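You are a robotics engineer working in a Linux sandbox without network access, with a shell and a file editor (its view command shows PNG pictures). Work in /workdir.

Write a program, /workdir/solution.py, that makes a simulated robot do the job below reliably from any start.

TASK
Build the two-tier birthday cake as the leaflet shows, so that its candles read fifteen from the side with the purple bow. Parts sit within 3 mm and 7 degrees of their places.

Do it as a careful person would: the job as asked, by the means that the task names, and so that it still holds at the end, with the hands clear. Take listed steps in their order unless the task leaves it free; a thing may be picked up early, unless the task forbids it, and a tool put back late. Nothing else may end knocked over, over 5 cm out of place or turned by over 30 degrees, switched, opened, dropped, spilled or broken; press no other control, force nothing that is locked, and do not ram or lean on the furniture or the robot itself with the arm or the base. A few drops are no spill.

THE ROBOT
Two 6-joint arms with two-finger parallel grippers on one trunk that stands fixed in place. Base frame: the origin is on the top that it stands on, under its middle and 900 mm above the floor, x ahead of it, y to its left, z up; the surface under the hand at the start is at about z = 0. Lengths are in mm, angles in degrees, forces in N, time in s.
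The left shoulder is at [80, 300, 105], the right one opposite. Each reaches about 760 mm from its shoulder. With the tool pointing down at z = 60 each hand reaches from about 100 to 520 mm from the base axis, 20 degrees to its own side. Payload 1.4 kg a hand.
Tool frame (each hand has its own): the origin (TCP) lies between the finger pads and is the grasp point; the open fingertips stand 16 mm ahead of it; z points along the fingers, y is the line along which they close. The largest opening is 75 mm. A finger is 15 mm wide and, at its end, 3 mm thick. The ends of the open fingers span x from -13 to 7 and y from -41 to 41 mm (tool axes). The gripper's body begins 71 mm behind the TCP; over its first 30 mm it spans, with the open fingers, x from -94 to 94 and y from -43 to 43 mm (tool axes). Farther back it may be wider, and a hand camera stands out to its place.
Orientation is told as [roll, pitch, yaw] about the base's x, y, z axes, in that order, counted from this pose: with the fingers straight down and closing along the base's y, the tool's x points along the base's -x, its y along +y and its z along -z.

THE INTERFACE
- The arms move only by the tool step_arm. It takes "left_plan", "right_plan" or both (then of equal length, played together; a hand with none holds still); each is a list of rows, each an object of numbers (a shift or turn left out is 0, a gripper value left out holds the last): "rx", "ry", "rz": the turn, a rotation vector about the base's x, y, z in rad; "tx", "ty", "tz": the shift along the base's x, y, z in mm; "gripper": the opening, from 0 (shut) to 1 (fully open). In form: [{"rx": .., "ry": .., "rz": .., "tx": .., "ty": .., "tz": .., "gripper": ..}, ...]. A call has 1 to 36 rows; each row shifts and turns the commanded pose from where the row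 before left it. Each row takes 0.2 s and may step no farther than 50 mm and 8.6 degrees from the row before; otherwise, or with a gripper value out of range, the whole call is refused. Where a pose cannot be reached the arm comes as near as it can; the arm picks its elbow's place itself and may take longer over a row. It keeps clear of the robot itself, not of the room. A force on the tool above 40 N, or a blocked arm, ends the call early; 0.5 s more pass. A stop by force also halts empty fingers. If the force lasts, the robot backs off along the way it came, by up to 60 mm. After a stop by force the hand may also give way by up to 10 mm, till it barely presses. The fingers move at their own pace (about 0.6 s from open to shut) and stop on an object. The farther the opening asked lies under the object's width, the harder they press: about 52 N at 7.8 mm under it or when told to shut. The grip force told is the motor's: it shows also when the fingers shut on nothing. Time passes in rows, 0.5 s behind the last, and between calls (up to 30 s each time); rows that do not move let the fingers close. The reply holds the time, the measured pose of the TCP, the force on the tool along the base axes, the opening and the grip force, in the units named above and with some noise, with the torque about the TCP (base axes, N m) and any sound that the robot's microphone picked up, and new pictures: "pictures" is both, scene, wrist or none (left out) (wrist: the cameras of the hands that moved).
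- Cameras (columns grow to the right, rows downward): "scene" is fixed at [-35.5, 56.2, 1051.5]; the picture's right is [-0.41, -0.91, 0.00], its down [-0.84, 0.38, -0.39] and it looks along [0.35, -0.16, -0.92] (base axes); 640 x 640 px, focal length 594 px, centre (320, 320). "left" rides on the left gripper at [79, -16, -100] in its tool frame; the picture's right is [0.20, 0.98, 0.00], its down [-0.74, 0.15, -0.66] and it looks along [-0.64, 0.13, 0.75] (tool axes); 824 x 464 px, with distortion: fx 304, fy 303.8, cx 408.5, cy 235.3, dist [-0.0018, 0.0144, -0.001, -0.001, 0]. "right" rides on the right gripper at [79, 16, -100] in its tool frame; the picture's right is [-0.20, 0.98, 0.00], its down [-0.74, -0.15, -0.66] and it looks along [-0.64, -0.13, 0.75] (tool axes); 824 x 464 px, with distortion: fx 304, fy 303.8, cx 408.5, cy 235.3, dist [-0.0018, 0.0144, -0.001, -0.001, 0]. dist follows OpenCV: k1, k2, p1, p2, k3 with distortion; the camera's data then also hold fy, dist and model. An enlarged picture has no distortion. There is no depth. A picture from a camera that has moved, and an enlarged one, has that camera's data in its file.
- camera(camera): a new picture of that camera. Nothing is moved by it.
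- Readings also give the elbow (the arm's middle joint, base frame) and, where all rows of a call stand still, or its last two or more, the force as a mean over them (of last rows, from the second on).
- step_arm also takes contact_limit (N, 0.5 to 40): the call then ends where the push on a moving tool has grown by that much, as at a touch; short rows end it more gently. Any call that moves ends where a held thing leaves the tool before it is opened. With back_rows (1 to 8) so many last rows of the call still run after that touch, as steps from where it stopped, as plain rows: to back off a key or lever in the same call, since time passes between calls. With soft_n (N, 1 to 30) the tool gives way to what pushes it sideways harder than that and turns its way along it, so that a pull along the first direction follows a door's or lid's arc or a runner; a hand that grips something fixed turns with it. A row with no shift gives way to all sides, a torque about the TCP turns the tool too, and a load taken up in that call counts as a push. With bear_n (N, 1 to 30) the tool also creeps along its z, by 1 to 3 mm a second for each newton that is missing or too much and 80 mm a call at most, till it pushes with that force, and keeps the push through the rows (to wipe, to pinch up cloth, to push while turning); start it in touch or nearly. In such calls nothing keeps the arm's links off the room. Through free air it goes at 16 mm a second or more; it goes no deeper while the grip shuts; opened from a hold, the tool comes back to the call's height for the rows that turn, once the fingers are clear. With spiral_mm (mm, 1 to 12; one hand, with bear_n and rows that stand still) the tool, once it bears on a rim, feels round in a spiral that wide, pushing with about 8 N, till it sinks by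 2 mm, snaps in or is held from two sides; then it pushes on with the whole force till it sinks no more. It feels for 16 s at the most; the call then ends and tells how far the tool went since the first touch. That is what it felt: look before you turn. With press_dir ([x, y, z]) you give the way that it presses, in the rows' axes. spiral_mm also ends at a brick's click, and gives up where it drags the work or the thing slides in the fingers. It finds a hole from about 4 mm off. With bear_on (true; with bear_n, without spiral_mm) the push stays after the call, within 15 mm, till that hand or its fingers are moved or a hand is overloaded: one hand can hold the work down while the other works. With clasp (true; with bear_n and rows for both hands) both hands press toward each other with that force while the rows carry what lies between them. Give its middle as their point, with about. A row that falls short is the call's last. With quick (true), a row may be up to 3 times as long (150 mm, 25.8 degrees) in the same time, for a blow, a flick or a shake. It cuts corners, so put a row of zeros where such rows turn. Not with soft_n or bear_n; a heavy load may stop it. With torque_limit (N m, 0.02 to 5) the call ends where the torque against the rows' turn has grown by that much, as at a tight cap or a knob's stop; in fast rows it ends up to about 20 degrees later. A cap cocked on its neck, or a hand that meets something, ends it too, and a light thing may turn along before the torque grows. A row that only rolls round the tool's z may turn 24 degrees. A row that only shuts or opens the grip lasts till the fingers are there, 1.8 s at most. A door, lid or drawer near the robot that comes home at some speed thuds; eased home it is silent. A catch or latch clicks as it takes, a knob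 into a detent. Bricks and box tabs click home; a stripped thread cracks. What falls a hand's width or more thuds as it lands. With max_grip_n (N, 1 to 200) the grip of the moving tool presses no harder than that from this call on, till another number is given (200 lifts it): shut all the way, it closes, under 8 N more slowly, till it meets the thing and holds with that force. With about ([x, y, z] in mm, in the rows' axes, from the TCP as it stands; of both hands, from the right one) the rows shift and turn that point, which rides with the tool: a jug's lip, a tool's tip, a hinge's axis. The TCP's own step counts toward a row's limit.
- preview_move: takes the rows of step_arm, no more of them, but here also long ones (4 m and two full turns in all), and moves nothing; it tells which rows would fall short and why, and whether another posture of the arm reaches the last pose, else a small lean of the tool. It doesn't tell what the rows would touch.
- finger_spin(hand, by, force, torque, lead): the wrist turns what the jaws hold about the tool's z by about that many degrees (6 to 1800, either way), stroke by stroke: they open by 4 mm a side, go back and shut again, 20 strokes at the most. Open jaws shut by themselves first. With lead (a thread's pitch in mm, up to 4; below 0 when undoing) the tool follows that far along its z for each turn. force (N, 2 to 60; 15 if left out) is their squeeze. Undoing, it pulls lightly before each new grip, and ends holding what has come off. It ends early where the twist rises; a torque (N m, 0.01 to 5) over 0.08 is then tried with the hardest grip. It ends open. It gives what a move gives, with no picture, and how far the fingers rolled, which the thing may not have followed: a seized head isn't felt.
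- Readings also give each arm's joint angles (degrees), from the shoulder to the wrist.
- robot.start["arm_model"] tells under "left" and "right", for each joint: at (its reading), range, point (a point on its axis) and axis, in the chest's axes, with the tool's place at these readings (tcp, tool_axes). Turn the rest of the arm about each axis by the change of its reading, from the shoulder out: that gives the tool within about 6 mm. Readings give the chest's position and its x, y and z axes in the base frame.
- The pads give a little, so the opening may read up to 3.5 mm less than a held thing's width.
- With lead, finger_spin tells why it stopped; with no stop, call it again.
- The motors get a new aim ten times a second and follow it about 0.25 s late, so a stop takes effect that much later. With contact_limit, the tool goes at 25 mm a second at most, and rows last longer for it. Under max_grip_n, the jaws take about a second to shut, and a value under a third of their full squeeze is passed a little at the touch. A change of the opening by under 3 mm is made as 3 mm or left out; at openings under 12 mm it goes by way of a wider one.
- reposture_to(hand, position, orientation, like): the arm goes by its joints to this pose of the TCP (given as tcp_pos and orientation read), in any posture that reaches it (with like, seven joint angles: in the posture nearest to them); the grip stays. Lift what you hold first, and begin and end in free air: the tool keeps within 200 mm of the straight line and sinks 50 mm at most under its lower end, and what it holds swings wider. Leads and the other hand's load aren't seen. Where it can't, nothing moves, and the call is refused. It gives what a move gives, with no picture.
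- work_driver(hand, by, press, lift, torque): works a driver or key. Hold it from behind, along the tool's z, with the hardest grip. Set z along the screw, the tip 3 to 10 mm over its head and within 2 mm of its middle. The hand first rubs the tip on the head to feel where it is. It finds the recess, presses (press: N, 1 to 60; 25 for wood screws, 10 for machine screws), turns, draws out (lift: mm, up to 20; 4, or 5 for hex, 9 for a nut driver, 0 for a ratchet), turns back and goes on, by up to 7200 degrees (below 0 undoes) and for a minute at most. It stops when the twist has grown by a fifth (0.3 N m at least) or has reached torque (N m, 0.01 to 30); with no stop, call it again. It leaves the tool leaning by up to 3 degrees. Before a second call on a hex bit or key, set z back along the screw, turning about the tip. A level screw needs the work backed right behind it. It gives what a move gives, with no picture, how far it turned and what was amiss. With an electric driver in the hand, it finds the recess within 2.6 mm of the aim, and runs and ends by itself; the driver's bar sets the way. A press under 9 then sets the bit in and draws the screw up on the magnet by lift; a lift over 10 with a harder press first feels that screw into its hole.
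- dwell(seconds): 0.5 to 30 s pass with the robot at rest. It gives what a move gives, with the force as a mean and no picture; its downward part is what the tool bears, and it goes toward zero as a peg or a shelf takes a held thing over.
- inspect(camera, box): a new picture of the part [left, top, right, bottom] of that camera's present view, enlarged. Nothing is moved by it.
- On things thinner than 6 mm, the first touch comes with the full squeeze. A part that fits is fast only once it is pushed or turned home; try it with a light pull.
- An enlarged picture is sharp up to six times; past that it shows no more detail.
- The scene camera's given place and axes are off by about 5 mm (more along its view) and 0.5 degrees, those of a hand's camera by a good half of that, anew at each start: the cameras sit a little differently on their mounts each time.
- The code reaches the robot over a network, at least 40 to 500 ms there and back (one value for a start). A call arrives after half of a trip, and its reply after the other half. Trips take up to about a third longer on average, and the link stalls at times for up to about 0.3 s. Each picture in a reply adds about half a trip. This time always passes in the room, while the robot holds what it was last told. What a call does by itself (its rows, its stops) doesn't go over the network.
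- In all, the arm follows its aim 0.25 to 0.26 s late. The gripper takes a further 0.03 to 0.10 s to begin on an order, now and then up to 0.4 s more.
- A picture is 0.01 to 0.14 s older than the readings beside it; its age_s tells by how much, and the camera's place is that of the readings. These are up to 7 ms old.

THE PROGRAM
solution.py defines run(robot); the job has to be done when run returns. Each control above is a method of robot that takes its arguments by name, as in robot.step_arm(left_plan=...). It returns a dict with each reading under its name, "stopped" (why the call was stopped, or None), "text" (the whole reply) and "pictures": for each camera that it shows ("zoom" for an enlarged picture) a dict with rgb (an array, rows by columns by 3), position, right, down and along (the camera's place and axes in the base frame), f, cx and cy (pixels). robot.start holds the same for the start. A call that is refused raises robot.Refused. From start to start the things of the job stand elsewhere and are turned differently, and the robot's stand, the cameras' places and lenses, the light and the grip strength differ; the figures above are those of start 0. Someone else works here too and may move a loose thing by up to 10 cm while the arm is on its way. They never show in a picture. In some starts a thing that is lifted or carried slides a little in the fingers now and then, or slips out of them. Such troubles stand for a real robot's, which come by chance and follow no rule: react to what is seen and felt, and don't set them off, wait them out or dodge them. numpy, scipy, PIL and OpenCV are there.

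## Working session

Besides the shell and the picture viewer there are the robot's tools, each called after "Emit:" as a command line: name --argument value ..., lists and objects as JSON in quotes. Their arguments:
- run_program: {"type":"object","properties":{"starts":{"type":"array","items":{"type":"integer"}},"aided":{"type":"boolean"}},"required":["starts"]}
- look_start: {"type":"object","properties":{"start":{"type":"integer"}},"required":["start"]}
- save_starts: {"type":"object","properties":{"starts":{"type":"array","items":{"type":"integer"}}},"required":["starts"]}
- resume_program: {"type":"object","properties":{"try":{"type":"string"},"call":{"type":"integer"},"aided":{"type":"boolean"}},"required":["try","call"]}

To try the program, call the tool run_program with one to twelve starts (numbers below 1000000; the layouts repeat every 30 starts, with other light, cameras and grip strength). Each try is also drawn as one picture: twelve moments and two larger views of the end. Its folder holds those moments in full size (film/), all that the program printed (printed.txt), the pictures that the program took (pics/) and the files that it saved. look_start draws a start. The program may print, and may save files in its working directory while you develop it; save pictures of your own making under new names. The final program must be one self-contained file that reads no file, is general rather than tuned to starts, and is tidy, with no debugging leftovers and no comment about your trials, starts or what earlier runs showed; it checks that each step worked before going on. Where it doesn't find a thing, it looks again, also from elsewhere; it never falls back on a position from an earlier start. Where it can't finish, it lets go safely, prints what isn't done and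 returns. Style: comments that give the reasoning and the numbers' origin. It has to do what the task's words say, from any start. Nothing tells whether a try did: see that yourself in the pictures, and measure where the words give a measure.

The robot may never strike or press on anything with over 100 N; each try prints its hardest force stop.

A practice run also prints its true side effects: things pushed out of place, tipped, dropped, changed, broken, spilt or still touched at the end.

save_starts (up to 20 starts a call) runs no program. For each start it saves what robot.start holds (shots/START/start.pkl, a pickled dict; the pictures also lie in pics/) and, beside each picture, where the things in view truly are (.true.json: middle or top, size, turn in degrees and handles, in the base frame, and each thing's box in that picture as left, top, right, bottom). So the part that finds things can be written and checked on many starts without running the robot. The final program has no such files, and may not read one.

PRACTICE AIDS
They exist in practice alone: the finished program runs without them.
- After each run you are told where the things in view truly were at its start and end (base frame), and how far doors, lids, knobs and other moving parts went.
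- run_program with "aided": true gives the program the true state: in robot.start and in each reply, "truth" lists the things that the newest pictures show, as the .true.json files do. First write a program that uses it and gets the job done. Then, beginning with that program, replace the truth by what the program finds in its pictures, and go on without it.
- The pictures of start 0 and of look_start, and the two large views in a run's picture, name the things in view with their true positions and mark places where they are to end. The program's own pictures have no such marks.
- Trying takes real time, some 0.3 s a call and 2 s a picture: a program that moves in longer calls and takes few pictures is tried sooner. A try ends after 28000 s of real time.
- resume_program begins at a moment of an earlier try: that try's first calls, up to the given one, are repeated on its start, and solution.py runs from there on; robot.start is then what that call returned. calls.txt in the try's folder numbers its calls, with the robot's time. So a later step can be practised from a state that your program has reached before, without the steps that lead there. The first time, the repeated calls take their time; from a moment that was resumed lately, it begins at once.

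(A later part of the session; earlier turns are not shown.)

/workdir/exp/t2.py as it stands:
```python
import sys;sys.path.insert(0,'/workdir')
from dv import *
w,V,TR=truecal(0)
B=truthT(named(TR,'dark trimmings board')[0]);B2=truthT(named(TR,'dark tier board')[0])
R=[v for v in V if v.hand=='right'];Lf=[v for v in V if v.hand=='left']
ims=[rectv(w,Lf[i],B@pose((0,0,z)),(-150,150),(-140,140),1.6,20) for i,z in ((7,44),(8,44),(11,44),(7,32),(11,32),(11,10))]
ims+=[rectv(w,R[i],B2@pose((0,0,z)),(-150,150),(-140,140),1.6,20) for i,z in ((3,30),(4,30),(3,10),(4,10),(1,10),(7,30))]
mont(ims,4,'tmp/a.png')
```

Emit:
run_program --starts '[120,121,123,124,125,126,127,128,130,132]' --aided true

```text
start 120: the program ran to its end; ended at 102 s after 46 calls; force stops 0; side effects: cake top tier broken; picture: runs/024_start120/film.png
truly, at the start (base frame, mm): large pink cake middle [272.0, -93.0, 40.0], turned -89.0 degrees; white cake pillar middle [551.0, 284.0, 57.0], turned -131.0 degrees; white cake pillar middle [569.0, 174.0, 47.0], turned -32.0 degrees; white cake pillar middle [561.0, 84.0, 18.0], turned -80.0 degrees; white cake pillar middle [329.0, 113.0, 57.0], turned -135.0 degrees; red rose pick middle [416.0, 313.0, 21.0], turned -92.0 degrees; red rose pick middle [426.0, 209.0, 21.0], turned 84.0 degrees; yellow rose pick middle [492.0, 58.0, 11.0], turned 77.0 degrees; yellow rose pick middle [438.0, -5.0, 11.0], turned 163.0 degrees; small pink cake middle [335.0, -387.0, 73.0], turned -91.0 degrees; purple one candle middle [191.0, -321.0, 44.0], turned -91.0 degrees; gold crown topper middle [114.0, -428.0, 14.0], turned -47.0 degrees; water bottle cap middle [382.0, 362.0, 7.0], turned -90.0 degrees; dark trimmings board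 middle [418.0, 205.0, 22.0], turned -90.0 degrees; leaflet middle [548.0, -170.0, 133.0], turned -90.0 degrees; dark tier board middle [290.0, -407.0, 15.0], turned -91.0 degrees
truly, at the end (base frame, mm): large pink cake middle [272.0, -93.0, 40.0], turned -89.0 degrees; white cake pillar middle [551.0, 284.0, 57.0], turned -131.0 degrees; white cake pillar middle [569.0, 174.0, 47.0], turned -32.0 degrees; white cake pillar middle [561.0, 84.0, 18.0], turned -80.0 degrees; white cake pillar middle [329.0, 113.0, 57.0], turned -135.0 degrees; red rose pick middle [416.0, 313.0, 21.0], turned -92.0 degrees; red rose pick middle [426.0, 209.0, 21.0], turned 84.0 degrees; yellow rose pick middle [492.0, 58.0, 11.0], turned 77.0 degrees; yellow rose pick middle [438.0, -5.0, 11.0], turned 163.0 degrees; small pink cake middle [336.0, -387.0, 73.0], turned -91.0 degrees; purple one candle middle [191.0, -321.0, 44.0], turned -91.0 degrees; purple five candle middle [190.0, -396.0, 44.0], turned -91.0 degrees; dark tier board middle [290.0, -407.0, 15.0], turned -91.0 degrees; leaflet middle [548.0, -170.0, 133.0], turned -90.0 degrees; purple mug middle [621.0, -581.0, 46.0], turned -1.0 degrees; water bottle cap middle [382.0, 362.0, 7.0], turned -90.0 degrees
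[46 t102 c5] end | setbacks 1

start 121: the program ran to its end; ended at 156 s after 100 calls; force stops 0; side effects: none; picture: runs/024_start121/film.png
truly, at the start (base frame, mm): large pink cake middle [291.0, 61.0, 40.0], turned -93.0 degrees; white cake pillar middle [602.0, 355.0, 12.0], turned -116.0 degrees; white cake pillar middle [285.0, 214.0, 47.0], turned -101.0 degrees; white cake pillar middle [427.0, 289.0, 57.0], turned 25.0 degrees; red rose pick middle [667.0, 291.0, 11.0], turned -38.0 degrees; red rose pick middle [520.0, 175.0, 14.0], turned 21.0 degrees; yellow rose pick middle [438.0, 268.0, 32.0], turned 166.0 degrees; yellow rose pick middle [364.0, 479.0, 36.0], turned 100.0 degrees; small pink cake middle [316.0, -252.0, 73.0], turned -86.0 degrees; purple one candle middle [167.0, -199.0, 44.0], turned -86.0 degrees; purple five candle middle [172.0, -273.0, 44.0], turned -86.0 degrees; gold crown topper middle [239.0, -127.0, 19.0], turned -6.0 degrees; dark trimmings board middle [418.0, 355.0, 22.0], turned -90.0 degrees; dark tier board middle [273.0, -276.0, 15.0], turned -86.0 degrees; purple mug middle [612.0, -367.0, 46.0], turned -25.0 degrees; water bottle cap middle [382.0, 512.0, 7.0], turned -90.0 degrees
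truly, at the end (base frame, mm): large pink cake middle [291.0, 61.0, 40.0], turned -93.0 degrees; white cake pillar middle [602.0, 355.0, 12.0], turned -116.0 degrees; white cake pillar middle [552.0, 425.0, 20.0], turned 95.0 degrees; white cake pillar middle [285.0, 214.0, 47.0], turned -101.0 degrees; white cake pillar middle [427.0, 289.0, 57.0], turned 25.0 degrees; red rose pick middle [667.0, 291.0, 11.0], turned -38.0 degrees; yellow rose pick middle [438.0, 268.0, 32.0], turned 166.0 degrees; yellow rose pick middle [364.0, 479.0, 36.0], turned 100.0 degrees; small pink cake middle [320.0, -247.0, 73.0], turned -81.0 degrees; purple one candle middle [167.0, -198.0, 44.0], turned -86.0 degrees; purple five candle middle [172.0, -273.0, 44.0], turned -86.0 degrees; gold crown topper middle [239.0, -127.0, 20.0], turned -7.0 degrees; dark tier board middle [273.0, -275.0, 15.0], turned -86.0 degrees; purple mug middle [612.0, -367.0, 46.0], turned -25.0 degrees; leaflet middle [558.0, -14.0, 133.0], turned -90.0 degrees; dark trimmings board middle [418.0, 355.0, 22.0], turned -90.0 degrees
[100 t156 c6] end | setbacks 6

start 123: the program ran to its end; ended at 227 s after 148 calls; force stops 0; side effects: none; picture: runs/024_start123/film.png
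truly, at the start (base frame, mm): large pink cake middle [203.0, -19.0, 40.0], turned 0.0 degrees; white cake pillar middle [203.0, 194.0, 12.0], turned 92.0 degrees; white cake pillar middle [510.0, 334.0, 57.0], turned -137.0 degrees; white cake pillar middle [521.0, 230.0, 57.0], turned 122.0 degrees; white cake pillar middle [319.0, 224.0, 57.0], turned -110.0 degrees; red rose pick middle [427.0, 241.0, 32.0], turned 178.0 degrees; yellow rose pick middle [558.0, 143.0, 17.0], turned -28.0 degrees; yellow rose pick middle [406.0, 334.0, 21.0], turned 126.0 degrees; small pink cake middle [333.0, -321.0, 73.0], turned -89.0 degrees; purple one candle middle [186.0, -259.0, 44.0], turned -89.0 degrees; purple five candle middle [188.0, -334.0, 44.0], turned -89.0 degrees; gold crown topper middle [153.0, -467.0, 45.0], turned 124.0 degrees; dark trimmings board middle [418.0, 255.0, 22.0], turned -90.0 degrees; water bottle cap middle [382.0, 412.0, 7.0], turned -90.0 degrees; dark tier board middle [288.0, -342.0, 15.0], turned -89.0 degrees; leaflet middle [554.0, -113.0, 133.0], turned -91.0 degrees
truly, at the end (base frame, mm): large pink cake middle [203.0, -19.0, 40.0], turned 0.0 degrees; white cake pillar middle [203.0, 194.0, 12.0], turned 92.0 degrees; white cake pillar middle [510.0, 334.0, 57.0], turned -137.0 degrees; white cake pillar middle [521.0, 230.0, 57.0], turned 122.0 degrees; white cake pillar middle [319.0, 224.0, 57.0], turned -110.0 degrees; red rose pick middle [175.0, 356.0, 11.0], turned -67.0 degrees; red rose pick middle [427.0, 241.0, 32.0], turned 178.0 degrees; yellow rose pick middle [558.0, 143.0, 17.0], turned -28.0 degrees; yellow rose pick middle [406.0, 334.0, 21.0], turned 126.0 degrees; small pink cake middle [329.0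, -309.0, 73.0], turned -93.0 degrees; purple one candle middle [185.0, -255.0, 44.0], turned -88.0 degrees; purple five candle middle [187.0, -329.0, 44.0], turned -87.0 degrees; gold crown topper middle [153.0, -463.0, 45.0], turned 125.0 degrees; dark tier board middle [287.0, -337.0, 15.0], turned -88.0 degrees; leaflet middle [554.0, -113.0, 133.0], turned -91.0 degrees; water bottle cap middle [382.0, 412.0, 7.0], turned -90.0 degrees
[148 t227 c6] end | setbacks 5

start 124: the program ran to its end; ended at 94 s after 47 calls; force stops 0; side effects: cake top tier broken; picture: runs/024_start124/film.png
truly, at the start (base frame, mm): large pink cake middle [275.0, -122.0, 40.0], turned -94.0 degrees; white cake pillar middle [549.0, 18.0, 47.0], turned -17.0 degrees; white cake pillar middle [567.0, 273.0, 47.0], turned -157.0 degrees; white cake pillar middle [301.0, 135.0, 57.0], turned -146.0 degrees; white cake pillar middle [519.0, 143.0, 57.0], turned 17.0 degrees; red rose pick middle [390.0, 45.0, 34.0], turned -98.0 degrees; red rose pick middle [418.0, 231.0, 21.0], turned 125.0 degrees; yellow rose pick middle [235.0, 77.0, 15.0], turned -30.0 degrees; yellow rose pick middle [564.0, 130.0, 17.0], turned 87.0 degrees; small pink cake middle [311.0, -436.0, 73.0], turned -92.0 degrees; purple five candle middle [166.0, -441.0, 44.0], turned -92.0 degrees; gold crown topper middle [233.0, -549.0, 45.0], turned -25.0 degrees; water bottle cap middle [382.0, 312.0, 7.0], turned -90.0 degrees; leaflet middle [530.0, -239.0, 133.0], turned -89.0 degrees; dark trimmings board middle [418.0, 155.0, 22.0], turned -90.0 degrees; dark tier board middle [266.0, -454.0, 15.0], turned -92.0 degrees
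truly, at the end (base frame, mm): large pink cake middle [275.0, -122.0, 40.0], turned -94.0 degrees; white cake pillar middle [549.0, 18.0, 47.0], turned -17.0 degrees; white cake pillar middle [567.0, 273.0, 47.0], turned -157.0 degrees; white cake pillar middle [301.0, 135.0, 57.0], turned -146.0 degrees; white cake pillar middle [519.0, 143.0, 57.0], turned 17.0 degrees; red rose pick middle [390.0, 45.0, 34.0], turned -98.0 degrees; red rose pick middle [418.0, 231.0, 21.0], turned 125.0 degrees; yellow rose pick middle [235.0, 77.0, 15.0], turned -30.0 degrees; yellow rose pick middle [564.0, 130.0, 17.0], turned 87.0 degrees; small pink cake middle [311.0, -436.0, 73.0], turned -92.0 degrees; purple one candle middle [169.0, -366.0, 44.0], turned -92.0 degrees; purple five candle middle [166.0, -441.0, 44.0], turned -92.0 degrees; gold crown topper middle [233.0, -549.0, 45.0], turned -25.0 degrees; dark tier board middle [266.0, -454.0, 15.0], turned -92.0 degrees; leaflet middle [530.0, -239.0, 133.0], turned -89.0 degrees; purple mug middle [619.0, -585.0, 46.0], turned -7.0 degrees
[47 t94 c4] end | setbacks 1

start 125: the program ran to its end; ended at 170 s after 113 calls; force stops 0; side effects: none; picture: runs/024_start125/film.png
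truly, at the start (base frame, mm): large pink cake middle [293.0, -148.0, 40.0], turned -171.0 degrees; white cake pillar middle [536.0, 62.0, 57.0], turned 28.0 degrees; white cake pillar middle [521.0, 260.0, 57.0], turned 57.0 degrees; white cake pillar middle [558.0, 155.0, 20.0], turned -75.0 degrees; white cake pillar middle [409.0, 189.0, 33.0], turned -93.0 degrees; red rose pick middle [315.0, 292.0, 17.0], turned -162.0 degrees; red rose pick middle [431.0, -8.0, 22.0], turned 18.0 degrees; yellow rose pick middle [262.0, 41.0, 22.0], turned 24.0 degrees; yellow rose pick middle [199.0, 197.0, 15.0], turned -11.0 degrees; small pink cake middle [325.0, -463.0, 73.0], turned -95.0 degrees; purple five candle middle [180.0, -460.0, 44.0], turned -95.0 degrees; gold crown topper middle [303.0, -581.0, 45.0], turned 60.0 degrees; water bottle cap middle [382.0, 312.0, 7.0], turned -90.0 degrees; leaflet middle [547.0, -210.0, 133.0], turned -89.0 degrees; dark trimmings board middle [418.0, 155.0, 22.0], turned -90.0 degrees; dark tier board middle [279.0, -479.0, 15.0], turned -95.0 degrees
truly, at the end (base frame, mm): large pink cake middle [293.0, -148.0, 40.0], turned -171.0 degrees; white cake pillar middle [536.0, 62.0, 57.0], turned 28.0 degrees; white cake pillar middle [521.0, 260.0, 57.0], turned 57.0 degrees; white cake pillar middle [558.0, 155.0, 20.0], turned -75.0 degrees; white cake pillar middle [409.0, 189.0, 33.0], turned -93.0 degrees; red rose pick middle [315.0, 292.0, 17.0], turned -162.0 degrees; red rose pick middle [431.0, -8.0, 22.0], turned 18.0 degrees; yellow rose pick middle [262.0, 41.0, 22.0], turned 24.0 degrees; yellow rose pick middle [199.0, 197.0, 15.0], turned -11.0 degrees; small pink cake middle [322.0, -457.0, 73.0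], turned -94.0 degrees; purple one candle middle [186.0, -386.0, 44.0], turned -95.0 degrees; gold crown topper middle [303.0, -581.0, 45.0], turned 60.0 degrees; dark tier board middle [279.0, -479.0, 15.0], turned -95.0 degrees; leaflet middle [547.0, -210.0, 133.0], turned -89.0 degrees; purple mug middle [597.0, -619.0, 46.0], turned 2.0 degrees; water bottle cap middle [382.0, 312.0, 7.0], turned -90.0 degrees
[113 t170 c7] end | setbacks 6

start 126: the program ran to its end; ended at 132 s after 67 calls; force stops 0; side effects: none; picture: runs/024_start126/film.png
truly, at the start (base frame, mm): large pink cake middle [276.0, -161.0, 40.0], turned -97.0 degrees; white cake pillar middle [394.0, 110.0, 57.0], turned -23.0 degrees; white cake pillar middle [441.0, 200.0, 57.0], turned 151.0 degrees; white cake pillar middle [396.0, 167.0, 57.0], turned -106.0 degrees; white cake pillar middle [296.0, 162.0, 57.0], turned -159.0 degrees; red rose pick middle [614.0, 60.0, 11.0], turned -56.0 degrees; red rose pick middle [336.0, -36.0, 11.0], turned -20.0 degrees; yellow rose pick middle [547.0, 269.0, 21.0], turned 164.0 degrees; yellow rose pick middle [307.0, 24.0, 17.0], turned -38.0 degrees; small pink cake middle [338.0, -425.0, 73.0], turned -90.0 degrees; purple five candle middle [193.0, -435.0, 44.0], turned -90.0 degrees; gold crown topper middle [181.0, -572.0, 45.0], turned 11.0 degrees; water bottle cap middle [382.0, 312.0, 7.0], turned -90.0 degrees; leaflet middle [548.0, -220.0, 133.0], turned -90.0 degrees; dark trimmings board middle [418.0, 155.0, 22.0], turned -90.0 degrees; dark tier board middle [293.0, -445.0, 15.0], turned -90.0 degrees
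truly, at the end (base frame, mm): large pink cake middle [276.0, -161.0, 40.0], turned -97.0 degrees; white cake pillar middle [394.0, 110.0, 57.0], turned -23.0 degrees; white cake pillar middle [441.0, 200.0, 57.0], turned 151.0 degrees; white cake pillar middle [396.0, 167.0, 57.0], turned -106.0 degrees; white cake pillar middle [296.0, 162.0, 57.0], turned -159.0 degrees; red rose pick middle [614.0, 60.0, 11.0], turned -56.0 degrees; red rose pick middle [336.0, -36.0, 11.0], turned -20.0 degrees; yellow rose pick middle [547.0, 269.0, 21.0], turned 164.0 degrees; yellow rose pick middle [307.0, 24.0, 17.0], turned -38.0 degrees; small pink cake middle [342.0, -424.0, 73.0], turned -87.0 degrees; purple one candle middle [193.0, -360.0, 44.0], turned -90.0 degrees; gold crown topper middle [181.0, -572.0, 45.0], turned 11.0 degrees; dark tier board middle [293.0, -445.0, 15.0], turned -90.0 degrees; leaflet middle [548.0, -220.0, 133.0], turned -90.0 degrees; purple mug middle [634.0, -590.0, 46.0], turned 1.0 degrees; water bottle cap middle [382.0, 312.0, 7.0], turned -90.0 degrees
[67 t132 c7] end | setbacks 4

start 127: the program ran to its end; ended at 283 s after 165 calls; force stops 0; side effects: none; picture: runs/024_start127/film.png
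truly, at the start (base frame, mm): large pink cake middle [274.0, -170.0, 40.0], turned 88.0 degrees; white cake pillar middle [425.0, 123.0, 57.0], turned 72.0 degrees; white cake pillar middle [552.0, 114.0, 57.0], turned -10.0 degrees; white cake pillar middle [267.0, 186.0, 47.0], turned -145.0 degrees; white cake pillar middle [546.0, 27.0, 57.0], turned -54.0 degrees; red rose pick middle [437.0, 182.0, 34.0], turned -163.0 degrees; yellow rose pick middle [420.0, 4.0, 22.0], turned 13.0 degrees; small pink cake middle [312.0, -430.0, 73.0], turned -88.0 degrees; purple one candle middle [165.0, -370.0, 44.0], turned -88.0 degrees; purple five candle middle [167.0, -445.0, 44.0], turned -88.0 degrees; gold crown topper middle [231.0, -571.0, 45.0], turned -40.0 degrees; water bottle cap middle [382.0, 312.0, 7.0], turned -90.0 degrees; leaflet middle [526.0, -237.0, 133.0], turned -90.0 degrees; dark trimmings board middle [418.0, 155.0, 22.0], turned -90.0 degrees; dark tier board middle [267.0, -451.0, 15.0], turned -88.0 degrees; water bottle middle [678.0, 204.0, 106.0], turned -98.0 degrees
truly, at the end (base frame, mm): large pink cake middle [274.0, -170.0, 40.0], turned 88.0 degrees; white cake pillar middle [552.0, 114.0, 57.0], turned -10.0 degrees; white cake pillar middle [267.0, 186.0, 47.0], turned -145.0 degrees; white cake pillar middle [546.0, 27.0, 57.0], turned -54.0 degrees; red rose pick middle [615.0, 109.0, 15.0], turned -141.0 degrees; small pink cake middle [341.0, -436.0, 73.0], turned -85.0 degrees; purple one candle middle [165.0, -370.0, 44.0], turned -88.0 degrees; purple five candle middle [167.0, -444.0, 44.0], turned -88.0 degrees; gold crown topper middle [231.0, -572.0, 45.0], turned -40.0 degrees; dark tier board middle [268.0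, -451.0, 15.0], turned -88.0 degrees; leaflet middle [526.0, -237.0, 133.0], turned -90.0 degrees; purple mug middle [644.0, -641.0, 46.0], turned 5.0 degrees
[165 t283 c7] end | setbacks 0

start 128: the program ran to its end; ended at 100 s after 40 calls; force stops 0; side effects: cake top tier broken; picture: runs/024_start128/film.png
truly, at the start (base frame, mm): large pink cake middle [240.0, 28.0, 40.0], turned -93.0 degrees; white cake pillar middle [521.0, 455.0, 57.0], turned 125.0 degrees; white cake pillar middle [393.0, 392.0, 57.0], turned 83.0 degrees; white cake pillar middle [541.0, 327.0, 57.0], turned -66.0 degrees; white cake pillar middle [449.0, 222.0, 57.0], turned -178.0 degrees; red rose pick middle [523.0, 180.0, 11.0], turned -164.0 degrees; red rose pick middle [301.0, 168.0, 22.0], turned 142.0 degrees; yellow rose pick middle [277.0, 366.0, 17.0], turned -128.0 degrees; yellow rose pick middle [308.0, 452.0, 25.0], turned 8.0 degrees; small pink cake middle [338.0, -225.0, 73.0], turned -90.0 degrees; purple one candle middle [193.0, -161.0, 44.0], turned -90.0 degrees; purple five candle middle [193.0, -235.0, 44.0], turned -90.0 degrees; gold crown topper middle [245.0, -369.0, 45.0], turned 30.0 degrees; dark trimmings board middle [421.0, 340.0, 22.0], turned -90.0 degrees; dark tier board middle [293.0, -245.0, 15.0], turned -90.0 degrees; water bottle cap middle [382.0, 512.0, 7.0], turned -90.0 degrees
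truly, at the end (base frame, mm): large pink cake middle [240.0, 28.0, 40.0], turned -93.0 degrees; white cake pillar middle [521.0, 455.0, 57.0], turned 125.0 degrees; white cake pillar middle [393.0, 392.0, 57.0], turned 83.0 degrees; white cake pillar middle [541.0, 327.0, 57.0], turned -66.0 degrees; white cake pillar middle [449.0, 222.0, 57.0], turned -178.0 degrees; red rose pick middle [523.0, 180.0, 11.0], turned -164.0 degrees; red rose pick middle [301.0, 168.0, 22.0], turned 142.0 degrees; yellow rose pick middle [277.0, 366.0, 17.0], turned -128.0 degrees; yellow rose pick middle [308.0, 452.0, 25.0], turned 8.0 degrees; small pink cake middle [339.0, -225.0, 73.0], turned -91.0 degrees; purple five candle middle [193.0, -236.0, 44.0], turned -90.0 degrees; gold crown topper middle [245.0, -369.0, 45.0], turned 30.0 degrees; dark tier board middle [293.0, -245.0, 15.0], turned -90.0 degrees; leaflet middle [549.0, -50.0, 133.0], turned -91.0 degrees; water bottle cap middle [382.0, 512.0, 7.0], turned -90.0 degrees; dark trimmings board middle [421.0, 340.0, 22.0], turned -90.0 degrees
[40 t100 c5] end | setbacks 1

start 130: the program ran to its end; ended at 122 s after 69 calls; force stops 0; side effects: none; picture: runs/024_start130/film.png
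truly, at the start (base frame, mm): large pink cake middle [283.0, -143.0, 40.0], turned -91.0 degrees; white cake pillar middle [322.0, 282.0, 57.0], turned -163.0 degrees; white cake pillar middle [426.0, 272.0, 21.0], turned 6.0 degrees; white cake pillar middle [284.0, 265.0, 20.0], turned -46.0 degrees; white cake pillar middle [388.0, 78.0, 57.0], turned -44.0 degrees; red rose pick middle [571.0, 302.0, 11.0], turned 61.0 degrees; red rose pick middle [317.0, 210.0, 34.0], turned 175.0 degrees; yellow rose pick middle [439.0, 315.0, 15.0], turned -160.0 degrees; small pink cake middle [335.0, -439.0, 73.0], turned -90.0 degrees; purple one candle middle [190.0, -373.0, 44.0], turned -90.0 degrees; purple five candle middle [190.0, -448.0, 44.0], turned -90.0 degrees; gold crown topper middle [163.0, -526.0, 45.0], turned -157.0 degrees; water bottle cap middle [381.0, 315.0, 7.0], turned -87.0 degrees; leaflet middle [548.0, -220.0, 133.0], turned -90.0 degrees; dark trimmings board middle [418.0, 155.0, 22.0], turned -90.0 degrees; dark tier board middle [290.0, -458.0, 15.0], turned -90.0 degrees
truly, at the end (base frame, mm): large pink cake middle [283.0, -143.0, 40.0], turned -91.0 degrees; white cake pillar middle [322.0, 282.0, 57.0], turned -163.0 degrees; white cake pillar middle [426.0, 272.0, 21.0], turned 6.0 degrees; white cake pillar middle [284.0, 265.0, 20.0], turned -46.0 degrees; white cake pillar middle [388.0, 78.0, 57.0], turned -44.0 degrees; red rose pick middle [571.0, 302.0, 11.0], turned 61.0 degrees; red rose pick middle [317.0, 210.0, 34.0], turned 175.0 degrees; yellow rose pick middle [439.0, 315.0, 15.0], turned -160.0 degrees; yellow rose pick middle [661.0, 126.0, 22.0], turned -72.0 degrees; small pink cake middle [339.0, -441.0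, 73.0], turned -89.0 degrees; purple one candle middle [190.0, -373.0, 44.0], turned -90.0 degrees; purple five candle middle [189.0, -449.0, 44.0], turned -90.0 degrees; gold crown topper middle [163.0, -526.0, 45.0], turned -157.0 degrees; dark tier board middle [290.0, -458.0, 15.0], turned -90.0 degrees; leaflet middle [548.0, -220.0, 133.0], turned -90.0 degrees; purple mug middle [641.0, -575.0, 46.0], turned -36.0 degrees
[69 t122 c5] end | setbacks 4

start 132: the program ran to its end; ended at 130 s after 54 calls; force stops 0; side effects: cake top tier broken; picture: runs/024_start132/film.png
truly, at the start (base frame, mm): large pink cake middle [274.0, -68.0, 40.0], turned -88.0 degrees; white cake pillar middle [569.0, 334.0, 47.0], turned 116.0 degrees; white cake pillar middle [339.0, 393.0, 47.0], turned -161.0 degrees; white cake pillar middle [296.0, 162.0, 27.0], turned 94.0 degrees; white cake pillar middle [384.0, 183.0, 57.0], turned 28.0 degrees; red rose pick middle [420.0, 239.0, 21.0], turned 84.0 degrees; red rose pick middle [149.0, 227.0, 11.0], turned -73.0 degrees; yellow rose pick middle [656.0, 152.0, 11.0], turned 60.0 degrees; yellow rose pick middle [314.0, 190.0, 25.0], turned 87.0 degrees; small pink cake middle [338.0, -325.0, 73.0], turned -90.0 degrees; purple one candle middle [193.0, -261.0, 44.0], turned -90.0 degrees; gold crown topper middle [118.0, -464.0, 14.0], turned -97.0 degrees; dark trimmings board middle [418.0, 255.0, 22.0], turned -90.0 degrees; water bottle cap middle [382.0, 412.0, 7.0], turned -90.0 degrees; dark tier board middle [293.0, -345.0, 15.0], turned -90.0 degrees; leaflet middle [551.0, -138.0, 133.0], turned -89.0 degrees
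truly, at the end (base frame, mm): large pink cake middle [274.0, -68.0, 40.0], turned -88.0 degrees; white cake pillar middle [569.0, 334.0, 47.0], turned 116.0 degrees; white cake pillar middle [339.0, 393.0, 47.0], turned -161.0 degrees; white cake pillar middle [296.0, 162.0, 27.0], turned 94.0 degrees; white cake pillar middle [384.0, 183.0, 57.0], turned 28.0 degrees; red rose pick middle [420.0, 239.0, 21.0], turned 84.0 degrees; red rose pick middle [149.0, 227.0, 11.0], turned -73.0 degrees; yellow rose pick middle [656.0, 152.0, 11.0], turned 60.0 degrees; yellow rose pick middle [314.0, 190.0, 25.0], turned 87.0 degrees; small pink cake middle [339.0, -325.0, 73.0], turned -90.0 degrees; purple one candle middle [193.0, -261.0, 44.0], turned -90.0 degrees; purple five candle middle [193.0, -336.0, 44.0], turned -90.0 degrees; gold crown topper middle [118.0, -464.0, 14.0], turned -97.0 degrees; dark tier board middle [293.0, -345.0, 15.0], turned -90.0 degrees; leaflet middle [551.0, -138.0, 133.0], turned -89.0 degrees; water bottle cap middle [382.0, 412.0, 7.0], turned -90.0 degrees
[54 t130 c5] end | setbacks 1
```

```bash
cd /workdir; for d in runs/024_start*; do echo "== $d"; grep -a "SHUT\|shot" $d/log.txt | cut -d']' -f2- | cut -c1-150 | sed 's/\.0,/,/g; s/\.0\]/]/g' | head -9; done
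```

```text
== runs/024_start120
 SHUT w0 16.0 ask 8.5 max 200: 10.8/21.1(0.9) 9.4/8.3 9.2/7.9 9.2/8.0 9.2/8.4
 SHUT! w0 16.2 ask 8.5 max 200: 10.7/23.4(1.0) 8.1/52.0 6.1/52.0
== runs/024_start121
 shot free 75.1 0.1 [ 289. -253.   95.] [([316, -252, 73], 0, -86.0)]
 SHUT! w0 75.1 ask 64.4 max 200: 65.0/4.4(1.1) 64.4/1.9
 shot free 75.1 0.1 [ 291. -252.   96.] [([317, -252, 73], 0, -86.0)]
 SHUT! w0 75.1 ask 63.4 max 200: 64.1/4.8(1.1) 63.5/1.7
 shot free 75.1 0.1 [ 292. -252.   95.] [([318, -252, 73], 0, -85.0)]
 SHUT w0 75.1 ask 62.4 max 200: 63.2/5.5(1.1) 63.2/6.4 62.9/4.2 62.9/4.1 62.9/4.5
 SHUT! w0 75.1 ask 62.4 max 200: 63.2/5.5(1.1) 63.2/6.4 62.9/4.2 62.9/4.1 62.9/4.5
 shot free 75.1 0.0 [ 292. -249.   94.] [([318, -248, 73], 0, -82.0)]
 SHUT! w0 75.1 ask 62.4 max 200: 63.2/6.1(1.1) 62.6/3.3
== runs/024_start123
 shot free 74.9 0.2 [ 313. -313.   98.] [([333, -321, 73], 0, -89.0)]
 SHUT w0 74.9 ask 6.4 max 5: 67.1/5.1(1.2) 66.7/4.1 66.7/4.7 67.1/4.3 67.1/4.8
 SHUT! w0 74.9 ask 6.4 max 5: 67.1/5.1(1.2) 66.7/4.1 66.7/4.7 67.1/4.3 67.1/4.8
 shot free 74.9 0.1 [ 310. -309.   98.] [([329, -318, 73], 0, -91.0)]
 SHUT w0 74.9 ask 6.4 max 7: 67.1/4.7(1.5) 67.1/5.0 67.1/5.3 67.1/5.5 67.1/6.0
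 SHUT! w0 74.9 ask 6.4 max 7: 67.1/4.7(1.5) 67.1/5.0 67.1/5.3 67.1/5.5 67.1/6.0
 shot free 74.1 0.1 [ 314. -307.  113.] [([328, -317, 73], 0, -94.0)]
 SHUT w0 74.1 ask 6.4 max 7: 18.7/3.9(5.2) 16.4/6.5 16.4/7.0 16.4/7.1 16.4/6.7
 shot up 4.3 0.1 [ 323. -304.  146.] [([323, -309, 73], 0, -89.0)]
== runs/024_start124
 SHUT w0 16.0 ask 8.5 max 200: 10.4/20.6(1.0) 8.9/7.9 8.9/8.5 8.9/8.2 8.9/8.1
 SHUT! w0 16.0 ask 8.5 max 200: 10.1/21.9(0.9) 7.0/53.5
== runs/024_start125
 shot free 74.7 0.0 [ 312. -433.   94.] [([325, -463, 73], 0, -95.0)]
 SHUT w0 74.7 ask 64.4 max 200: 65.0/4.8(0.9) 65.0/6.0 65.0/6.1 65.0/6.1 65.0/5.5
 SHUT! w0 74.7 ask 64.4 max 200: 65.0/4.8(0.9) 65.0/6.0 65.0/6.1 65.0/6.1 65.0/5.5
 shot free 74.9 0.1 [ 310. -430.   93.] [([321, -459, 73], 0, -94.0)]
 SHUT! w0 74.9 ask 63.4 max 200: 63.5/5.9(1.1) 63.3/5.3
 shot free 75.0 0.1 [ 308. -431.   93.] [([321, -459, 73], 0, -94.0)]
 SHUT w0 75.0 ask 62.4 max 200: 63.8/10.5(1.2) 63.6/9.2 63.8/10.8 63.3/6.6 62.9/4.8
 SHUT! w0 75.0 ask 62.4 max 200: 63.8/10.5(1.2) 63.6/9.2 63.8/10.8 63.3/6.6 62.9/4.8
 shot free 74.9 0.1 [ 309. -432.  102.] [([320, -458, 73], 0, -93.0)]
== runs/024_start126
 shot free 74.9 0.1 [ 311. -419.  108.] [([338, -425, 73], 0, -90.0)]
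 SHUT! w0 74.9 ask 62.4 max 200: 60.1/8.6(1.5)
 shot free 74.9 0.1 [ 311. -420.  108.] [([339, -425, 73], 0, -90.0)]
 SHUT! w0 74.9 ask 60.4 max 200: 59.8/0.4(1.4)
 shot free 74.9 0.1 [ 313. -418.  108.] [([341, -425, 73], 0, -88.0)]
 SHUT! w0 74.9 ask 58.4 max 200: 58.0/17.9(1.2) 59.4/0.6
 shot free 74.9 0.2 [ 313. -419.  107.] [([341, -424, 73], 0, -88.0)]
 SHUT! w0 74.9 ask 62.4 max 200: 61.9/0.1(1.4)
== runs/024_start127
 shot free 74.9 0.1 [ 288. -428.  102.] [([312, -430, 73], 0, -88.0)]
 SHUT w0 74.9 ask 6.4 max 5: 65.2/9.0(1.7) 59.8/20.4 55.8/7.1 55.4/6.2 55.4/6.4
 shot up 55.4 5.8 [ 286. -426.  117.] [([311, -430, 86], 1, -87.0)]
 shot dwelt 55.4 5.7 [ 287. -427.  117.] [([311, -431, 87], 1, -87.0)]
 shot free 74.9 0.1 [ 288. -430.  104.] [([312, -432, 73], 0, -86.0)]
 SHUT w0 74.9 ask 6.4 max 7: 63.4/13.5(1.7) 58.3/21.1 57.6/4.4 57.6/4.0 57.6/3.9
 shot up 57.6 3.8 [ 285. -429.  118.] [([309, -432, 83], 4, -84.0)]
 shot dwelt 10.4 6.7 [ 292. -432.  136.] [([303, -424, 73], 2, -82.0)]
 shot free 74.9 0.0 [ 290. -428.  100.] [([315, -428, 73], 0, -79.0)]
== runs/024_start128
 SHUT! w0 16.5 ask 8.5 max 200: 9.4/16.0(2.0) 9.2/8.7 7.0/56.2
== runs/024_start130
 shot free 75.0 0.0 [ 322. -419.   95.] [([335, -439, 73], 0, -90.0)]
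 SHUT! w0 75.0 ask 62.4 max 200: 60.5/6.3(1.2)
 shot free 75.0 0.0 [ 323. -419.   95.] [([335, -439, 73], 0, -90.0)]
 SHUT! w0 75.0 ask 60.4 max 200: 59.0/8.5(1.3)
 shot free 74.9 0.1 [ 324. -421.   94.] [([337, -440, 73], 0, -90.0)]
 SHUT! w0 74.9 ask 58.4 max 200: 56.6/10.2(1.4)
 shot free 74.6 0.0 [ 325. -422.   96.] [([338, -440, 73], 0, -89.0)]
 SHUT! w0 74.6 ask 62.4 max 200: 62.9/1.1(1.3)
== runs/024_start132
 SHUT w0 16.5 ask 8.5 max 200: 10.7/21.3(1.3) 9.3/8.7 9.3/8.4 9.3/8.3 9.3/8.0
 SHUT w0 16.2 ask 8.5 max 200: 10.4/20.2(1.2) 9.0/8.5 9.0/8.9 9.0/8.8 9.0/8.6
 SHUT! w0 16.2 ask 8.5 max 200: 10.1/20.7(1.4) 7.0/50.7
```

```bash
cd /workdir; cat tmp/t2.py | head -60; cat rp.py; cat dv.py | head -40; cat ed.py
```

```text
from rp import *
LOG=None
def worlds():
    for s in SURV:
        w,V,TR=loadw(f'tmp/p{s}.pkl');yield s,w
    for f in sorted(glob.glob('runs/014_*/job.pkl')):
        yield int(f.split('start')[1].split('/')[0]),Un(open(f,'rb')).load().world
if __name__=='__main__':
  for s,w in worlds():
    w.shunned={h:[] for h in HANDS}
    sm=w.named(SMALL_CAKE)[0];big=w.named(BIG_CAKE)[0];seat=big.T@pose((0,0,134));t=time.time()
    for p,(x,y) in zip(w.named(PILLAR),PILLAR_HOLES): p.T=big.T@pose((x,y,48))
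    p=plan_pick(w,[sm],seat)
    print(s,big.T[:2,3].round(),round(np.arctan2(big.T[1,0],big.T[0,0])/DEG),p.hand,'%.1f'%p.cost,None if p.hand is None else round(np.arccos(-p.grip[2,2])/DEG),None if p.hand is None else p.grip[:3,3].round(),p.at is not None,'%.0fs'%(time.time()-t))
# replay helpers: run the present code against the logged replies of a run
from dv import *
import sol
_t=open('/workdir/exp/tail.py').read()
_t=_t.split('_measure=')[0].replace('def print','def print_')
_t=_t.replace(",BOTTLE_CAP)",")")
exec(_t)
class End(Exception): pass
class Fake:
    class Refused(Exception): pass
    def __init__(s,L,n,stop=None): s.L=L;s.n=n;s.start=L[0][2];s.stop=stop;s.truth=[]
    def __getattr__(s,name):
        if name.startswith('__'): raise AttributeError(name)
        def f(**k):
            s.n+=1
            if s.n>=len(s.L) or (s.stop and s.n>s.stop): raise End
            n,kk,r=s.L[s.n]
            if n!=name or ('pictures' in kk)!=('pictures' in k): raise End(f'diverged at {s.n}: {n} {name}')
            if r['pictures']: s.truth=r.get('truth',[])
            return r
        return f
def resume(run,n,stop=None,f=None):
    global LOG
    L=loadrun(run);LOG=Fake(L,n,stop)
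    job=Un(open(f'/workdir/runs/{run}/'+(f or f'ck{n}.pkl'),'rb')).load()
    return job,LOG
def show(w,view,things,s=1.5):
    im=None
    for t in things:
        l=w.fit(view,t)
        if l is not None: im=draw(view,l,im,s);print(t.shape.name,'share %.2f n%d/%d'%(l.share,l.count,l.whole),(l.twist*[1,1,1,57,57,57]).round(1))
        else: print(t.shape.name,'none')
    return im if im is not None else draw(view,None,None,s)
def save(ims,cols=2):
    if os.path.exists('/workdir/tmp/a.png'): os.remove('/workdir/tmp/a.png')
    ims=list(ims)
    while len(ims)%cols: ims.append(np.zeros_like(ims[0]))
    Image.fromarray(np.vstack([np.hstack(ims[i:i+cols]) for i in range(0,len(ims),cols)])).save('/workdir/tmp/a.png')
def stateat(L,n):
    st={}
    for _,k,r in L[:n+1]:
        if 'left_tcp_pos' in r:
            for h in HANDS:
                q=inverse(h,tool_reading(r,h));tr=np.zeros(6)
                if h in st: tr=np.clip(st[h].travel+(q-st[h].q)/(.5*DEG),-1,1)
                st[h]=ArmState(q,tr,r[h+'_gripper_width'])
    return st
def scaled(shape,M):
    ms=[]
    for m in shape.marks:
        k=Mark(m.points@M,m.colour,True,m.rough)
        if (k.outward*m.outward).sum()<0: k.outward=-k.outward
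        ms.append(k)
    s=Shape(shape.name,[Piece(p.corners@M,p.colour,p.rough) for p in shape.pieces],ms);s.middle=shape.middle
    return s
def fitscale(w,v,t,d,ratios,others=(1,),sp=(1.5,1.5,1.5,2,2,2)):
    out=[];P=w.P.copy();w.loosen(t,sp);e=cross(d,UP)
    for r in ratios:
        for o in others:
            t.shape=scaled(SMALL_CAKE,np.eye(3)-(1-r)*np.outer(d,d)-(1-o)*np.outer(e,e));l=w.fit(v,t)
            if l is not None:
                res=np.sqrt(np.average(np.minimum(l.edges**2,2)))
                out.append((round(l.share,2),round(r,3),o,l))
    t.shape=SMALL_CAKE;w.P=P
    return sorted(out,key=lambda x:-x[0])
# development helpers
import os,sys,glob,json,pickle,time,subprocess
os.environ.setdefault('OMP_NUM_THREADS','1');os.environ.setdefault('OPENBLAS_NUM_THREADS','1')
exec(open('/workdir/build.py').read(),{})
sys.path.insert(0,'/workdir/build');sys.path.insert(0,'/workdir')
import sol
from sol import *
from PIL import Image
from mont import mont
np.set_printoptions(linewidth=220,suppress=True,precision=2)
def loadrun(run):
    d=f'/workdir/runs/{run}';L=pickle.load(open(d+'/log.pkl','rb'));fs={}
    for f in sorted(glob.glob(d+'/pics/*.png'),key=lambda f:int(os.path.basename(f).split('_')[0])):
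        fs.setdefault(os.path.basename(f)[:-4].split('_',1)[1],[]).append(f)
    for n,k,r in L:
        for c,p in r['pictures'].items():
            f=fs[c].pop(0)
            if 'rgb' not in p: p['rgb']=np.array(Image.open(f).convert('RGB'))
    return L
SURV=[0,1,32,5,6,9,10,11,12,18,20,24]
def tool_reading(r,h): return pose(r[h+'_tcp_pos'],Rotation.from_euler('xyz',r[h+'_orientation'],degrees=True).as_matrix()@TOOL_DOWN)
def views_of(L):
    V=[];st={};T={}
    for n,k,r in L:
        for t in r.get('truth',[]): T[(t['name'],tuple(t['centre']))]=t
        if 'left_tcp_pos' in r:
            for h in HANDS:
                q=inverse(h,tool_reading(r,h));tr=np.zeros(6)
                if h in st: tr=np.clip(st[h].travel+(q-st[h].q)/(.5*DEG),-1,1)
                st[h]=ArmState(q,tr,r[h+'_gripper_width'])
        for c,p in r['pictures'].items():
            if c in HANDS: V.append(View(c,p,dict(st)))
    return V,list(T.values())
def draw(view,lines,im=None,s=1):
    im=cv2.resize(view.rgb,None,fx=s,fy=s,interpolation=cv2.INTER_CUBIC) if im is None else im
    if lines is not None:
        for p,n,e,t in zip(lines.pixels,lines.normals,lines.edges,lines.trust):
            a=(p+.5)*s-.5;cv2.circle(im,(int(a[0]*16),int(a[1]*16)),int(16*max(.6,s/3)),(0,255,0) if t>.6 else (255,0,0),-1,cv2.LINE_AA,4)
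    return im
def crop(view,lines,size=300,pad=12):
def sub(f,a,b,n=1):
    f='/workdir/src/'+f if '/' not in f else f
    s=open(f).read();assert s.count(a)>=1,(f,a[:60]);assert n==0 or s.count(a)==1,('many',f,a[:60]);open(f,'w').write(s.replace(a,b))
```

```bash
cd /workdir; ls runs/024_start127/pics | grep -v json | tail -22; grep -a "shot\|plan\|small cake" runs/024_start127/log.txt | cut -c1-140 | head -14
```

```text
080_right.png
083_right.png
089_right.png
091_right.png
097_right.png
105_right.png
108_right.png
113_right.png
119_right.png
126_right.png
133_right.png
136_right.png
141_right.png
148_right.png
154_right.png
162_right.png
165_right.png
170_right.png
176_right.png
182_right.png
190_right.png
192_right.png
[25 t66 c5] small cake right cost 0.0 w66 z70 lean 41 at None
[28 t77 c5]   see r small cake  0.94 n283/320 s0.8 [ 0.4  0.4  1.4 -0.6  0.1  0. ] err [0.6 1.3 2.2] tilt 0/0
[30 t80 c5]   see r small cake  0.92 n269/305 s0.6 [-0.   0.1 -0.4 -0.  -0.   0.1] err [0.6 1.3 1.9] tilt 0/0
[32 t83 c5] shot free 74.9 0.1 [ 288. -428.  102.] [([312.0, -430.0, 73.0], 0, -88.0)]
[39 t91 c5] shot up 55.4 5.8 [ 286. -426.  117.] [([311.0, -430.0, 86.0], 1, -87.0)]
[41 t99 c5] shot dwelt 55.4 5.7 [ 287. -427.  117.] [([311.0, -431.0, 87.0], 1, -87.0)]
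[46 t106 c5]   see r small cake  0.93 n269/305 s1.2 [-1.   1.5  0.4  0.   0.1  1.6] err [1.1 1.9 1.7] tilt 0/0
[48 t108 c5]   see r small cake  0.87 n268/305 s2.5 [ 0.5  0.6 -0.2  0.  -0.1 -0. ] err [0.1 2.3 1.6] tilt 0/0
[54 t115 c5] shot free 74.9 0.1 [ 288. -430.  104.] [([312.0, -432.0, 73.0], 0, -86.0)]
[61 t124 c5] shot up 57.6 3.8 [ 285. -429.  118.] [([309.0, -432.0, 83.0], 4, -84.0)]
[63 t132 c5] shot dwelt 10.4 6.7 [ 292. -432.  136.] [([303.0, -424.0, 73.0], 2, -82.0)]
[68 t139 c5]   see r small cake  0.94 n273/305 s4.2 [-4.2 -3.5  0.1 -0.   0.1  6.8] err [0.7 2.  1.2] tilt 0/0
[70 t142 c5]   see r small cake  0.90 n261/305 s1.0 [0.3 0.2 0.  0.  0.  0.1] err [-0.   2.8  1.3] tilt 0/0
[75 t147 c6] shot free 74.9 0.0 [ 290. -428.  100.] [([315.0, -428.0, 73.0], 0, -79.0)]
```

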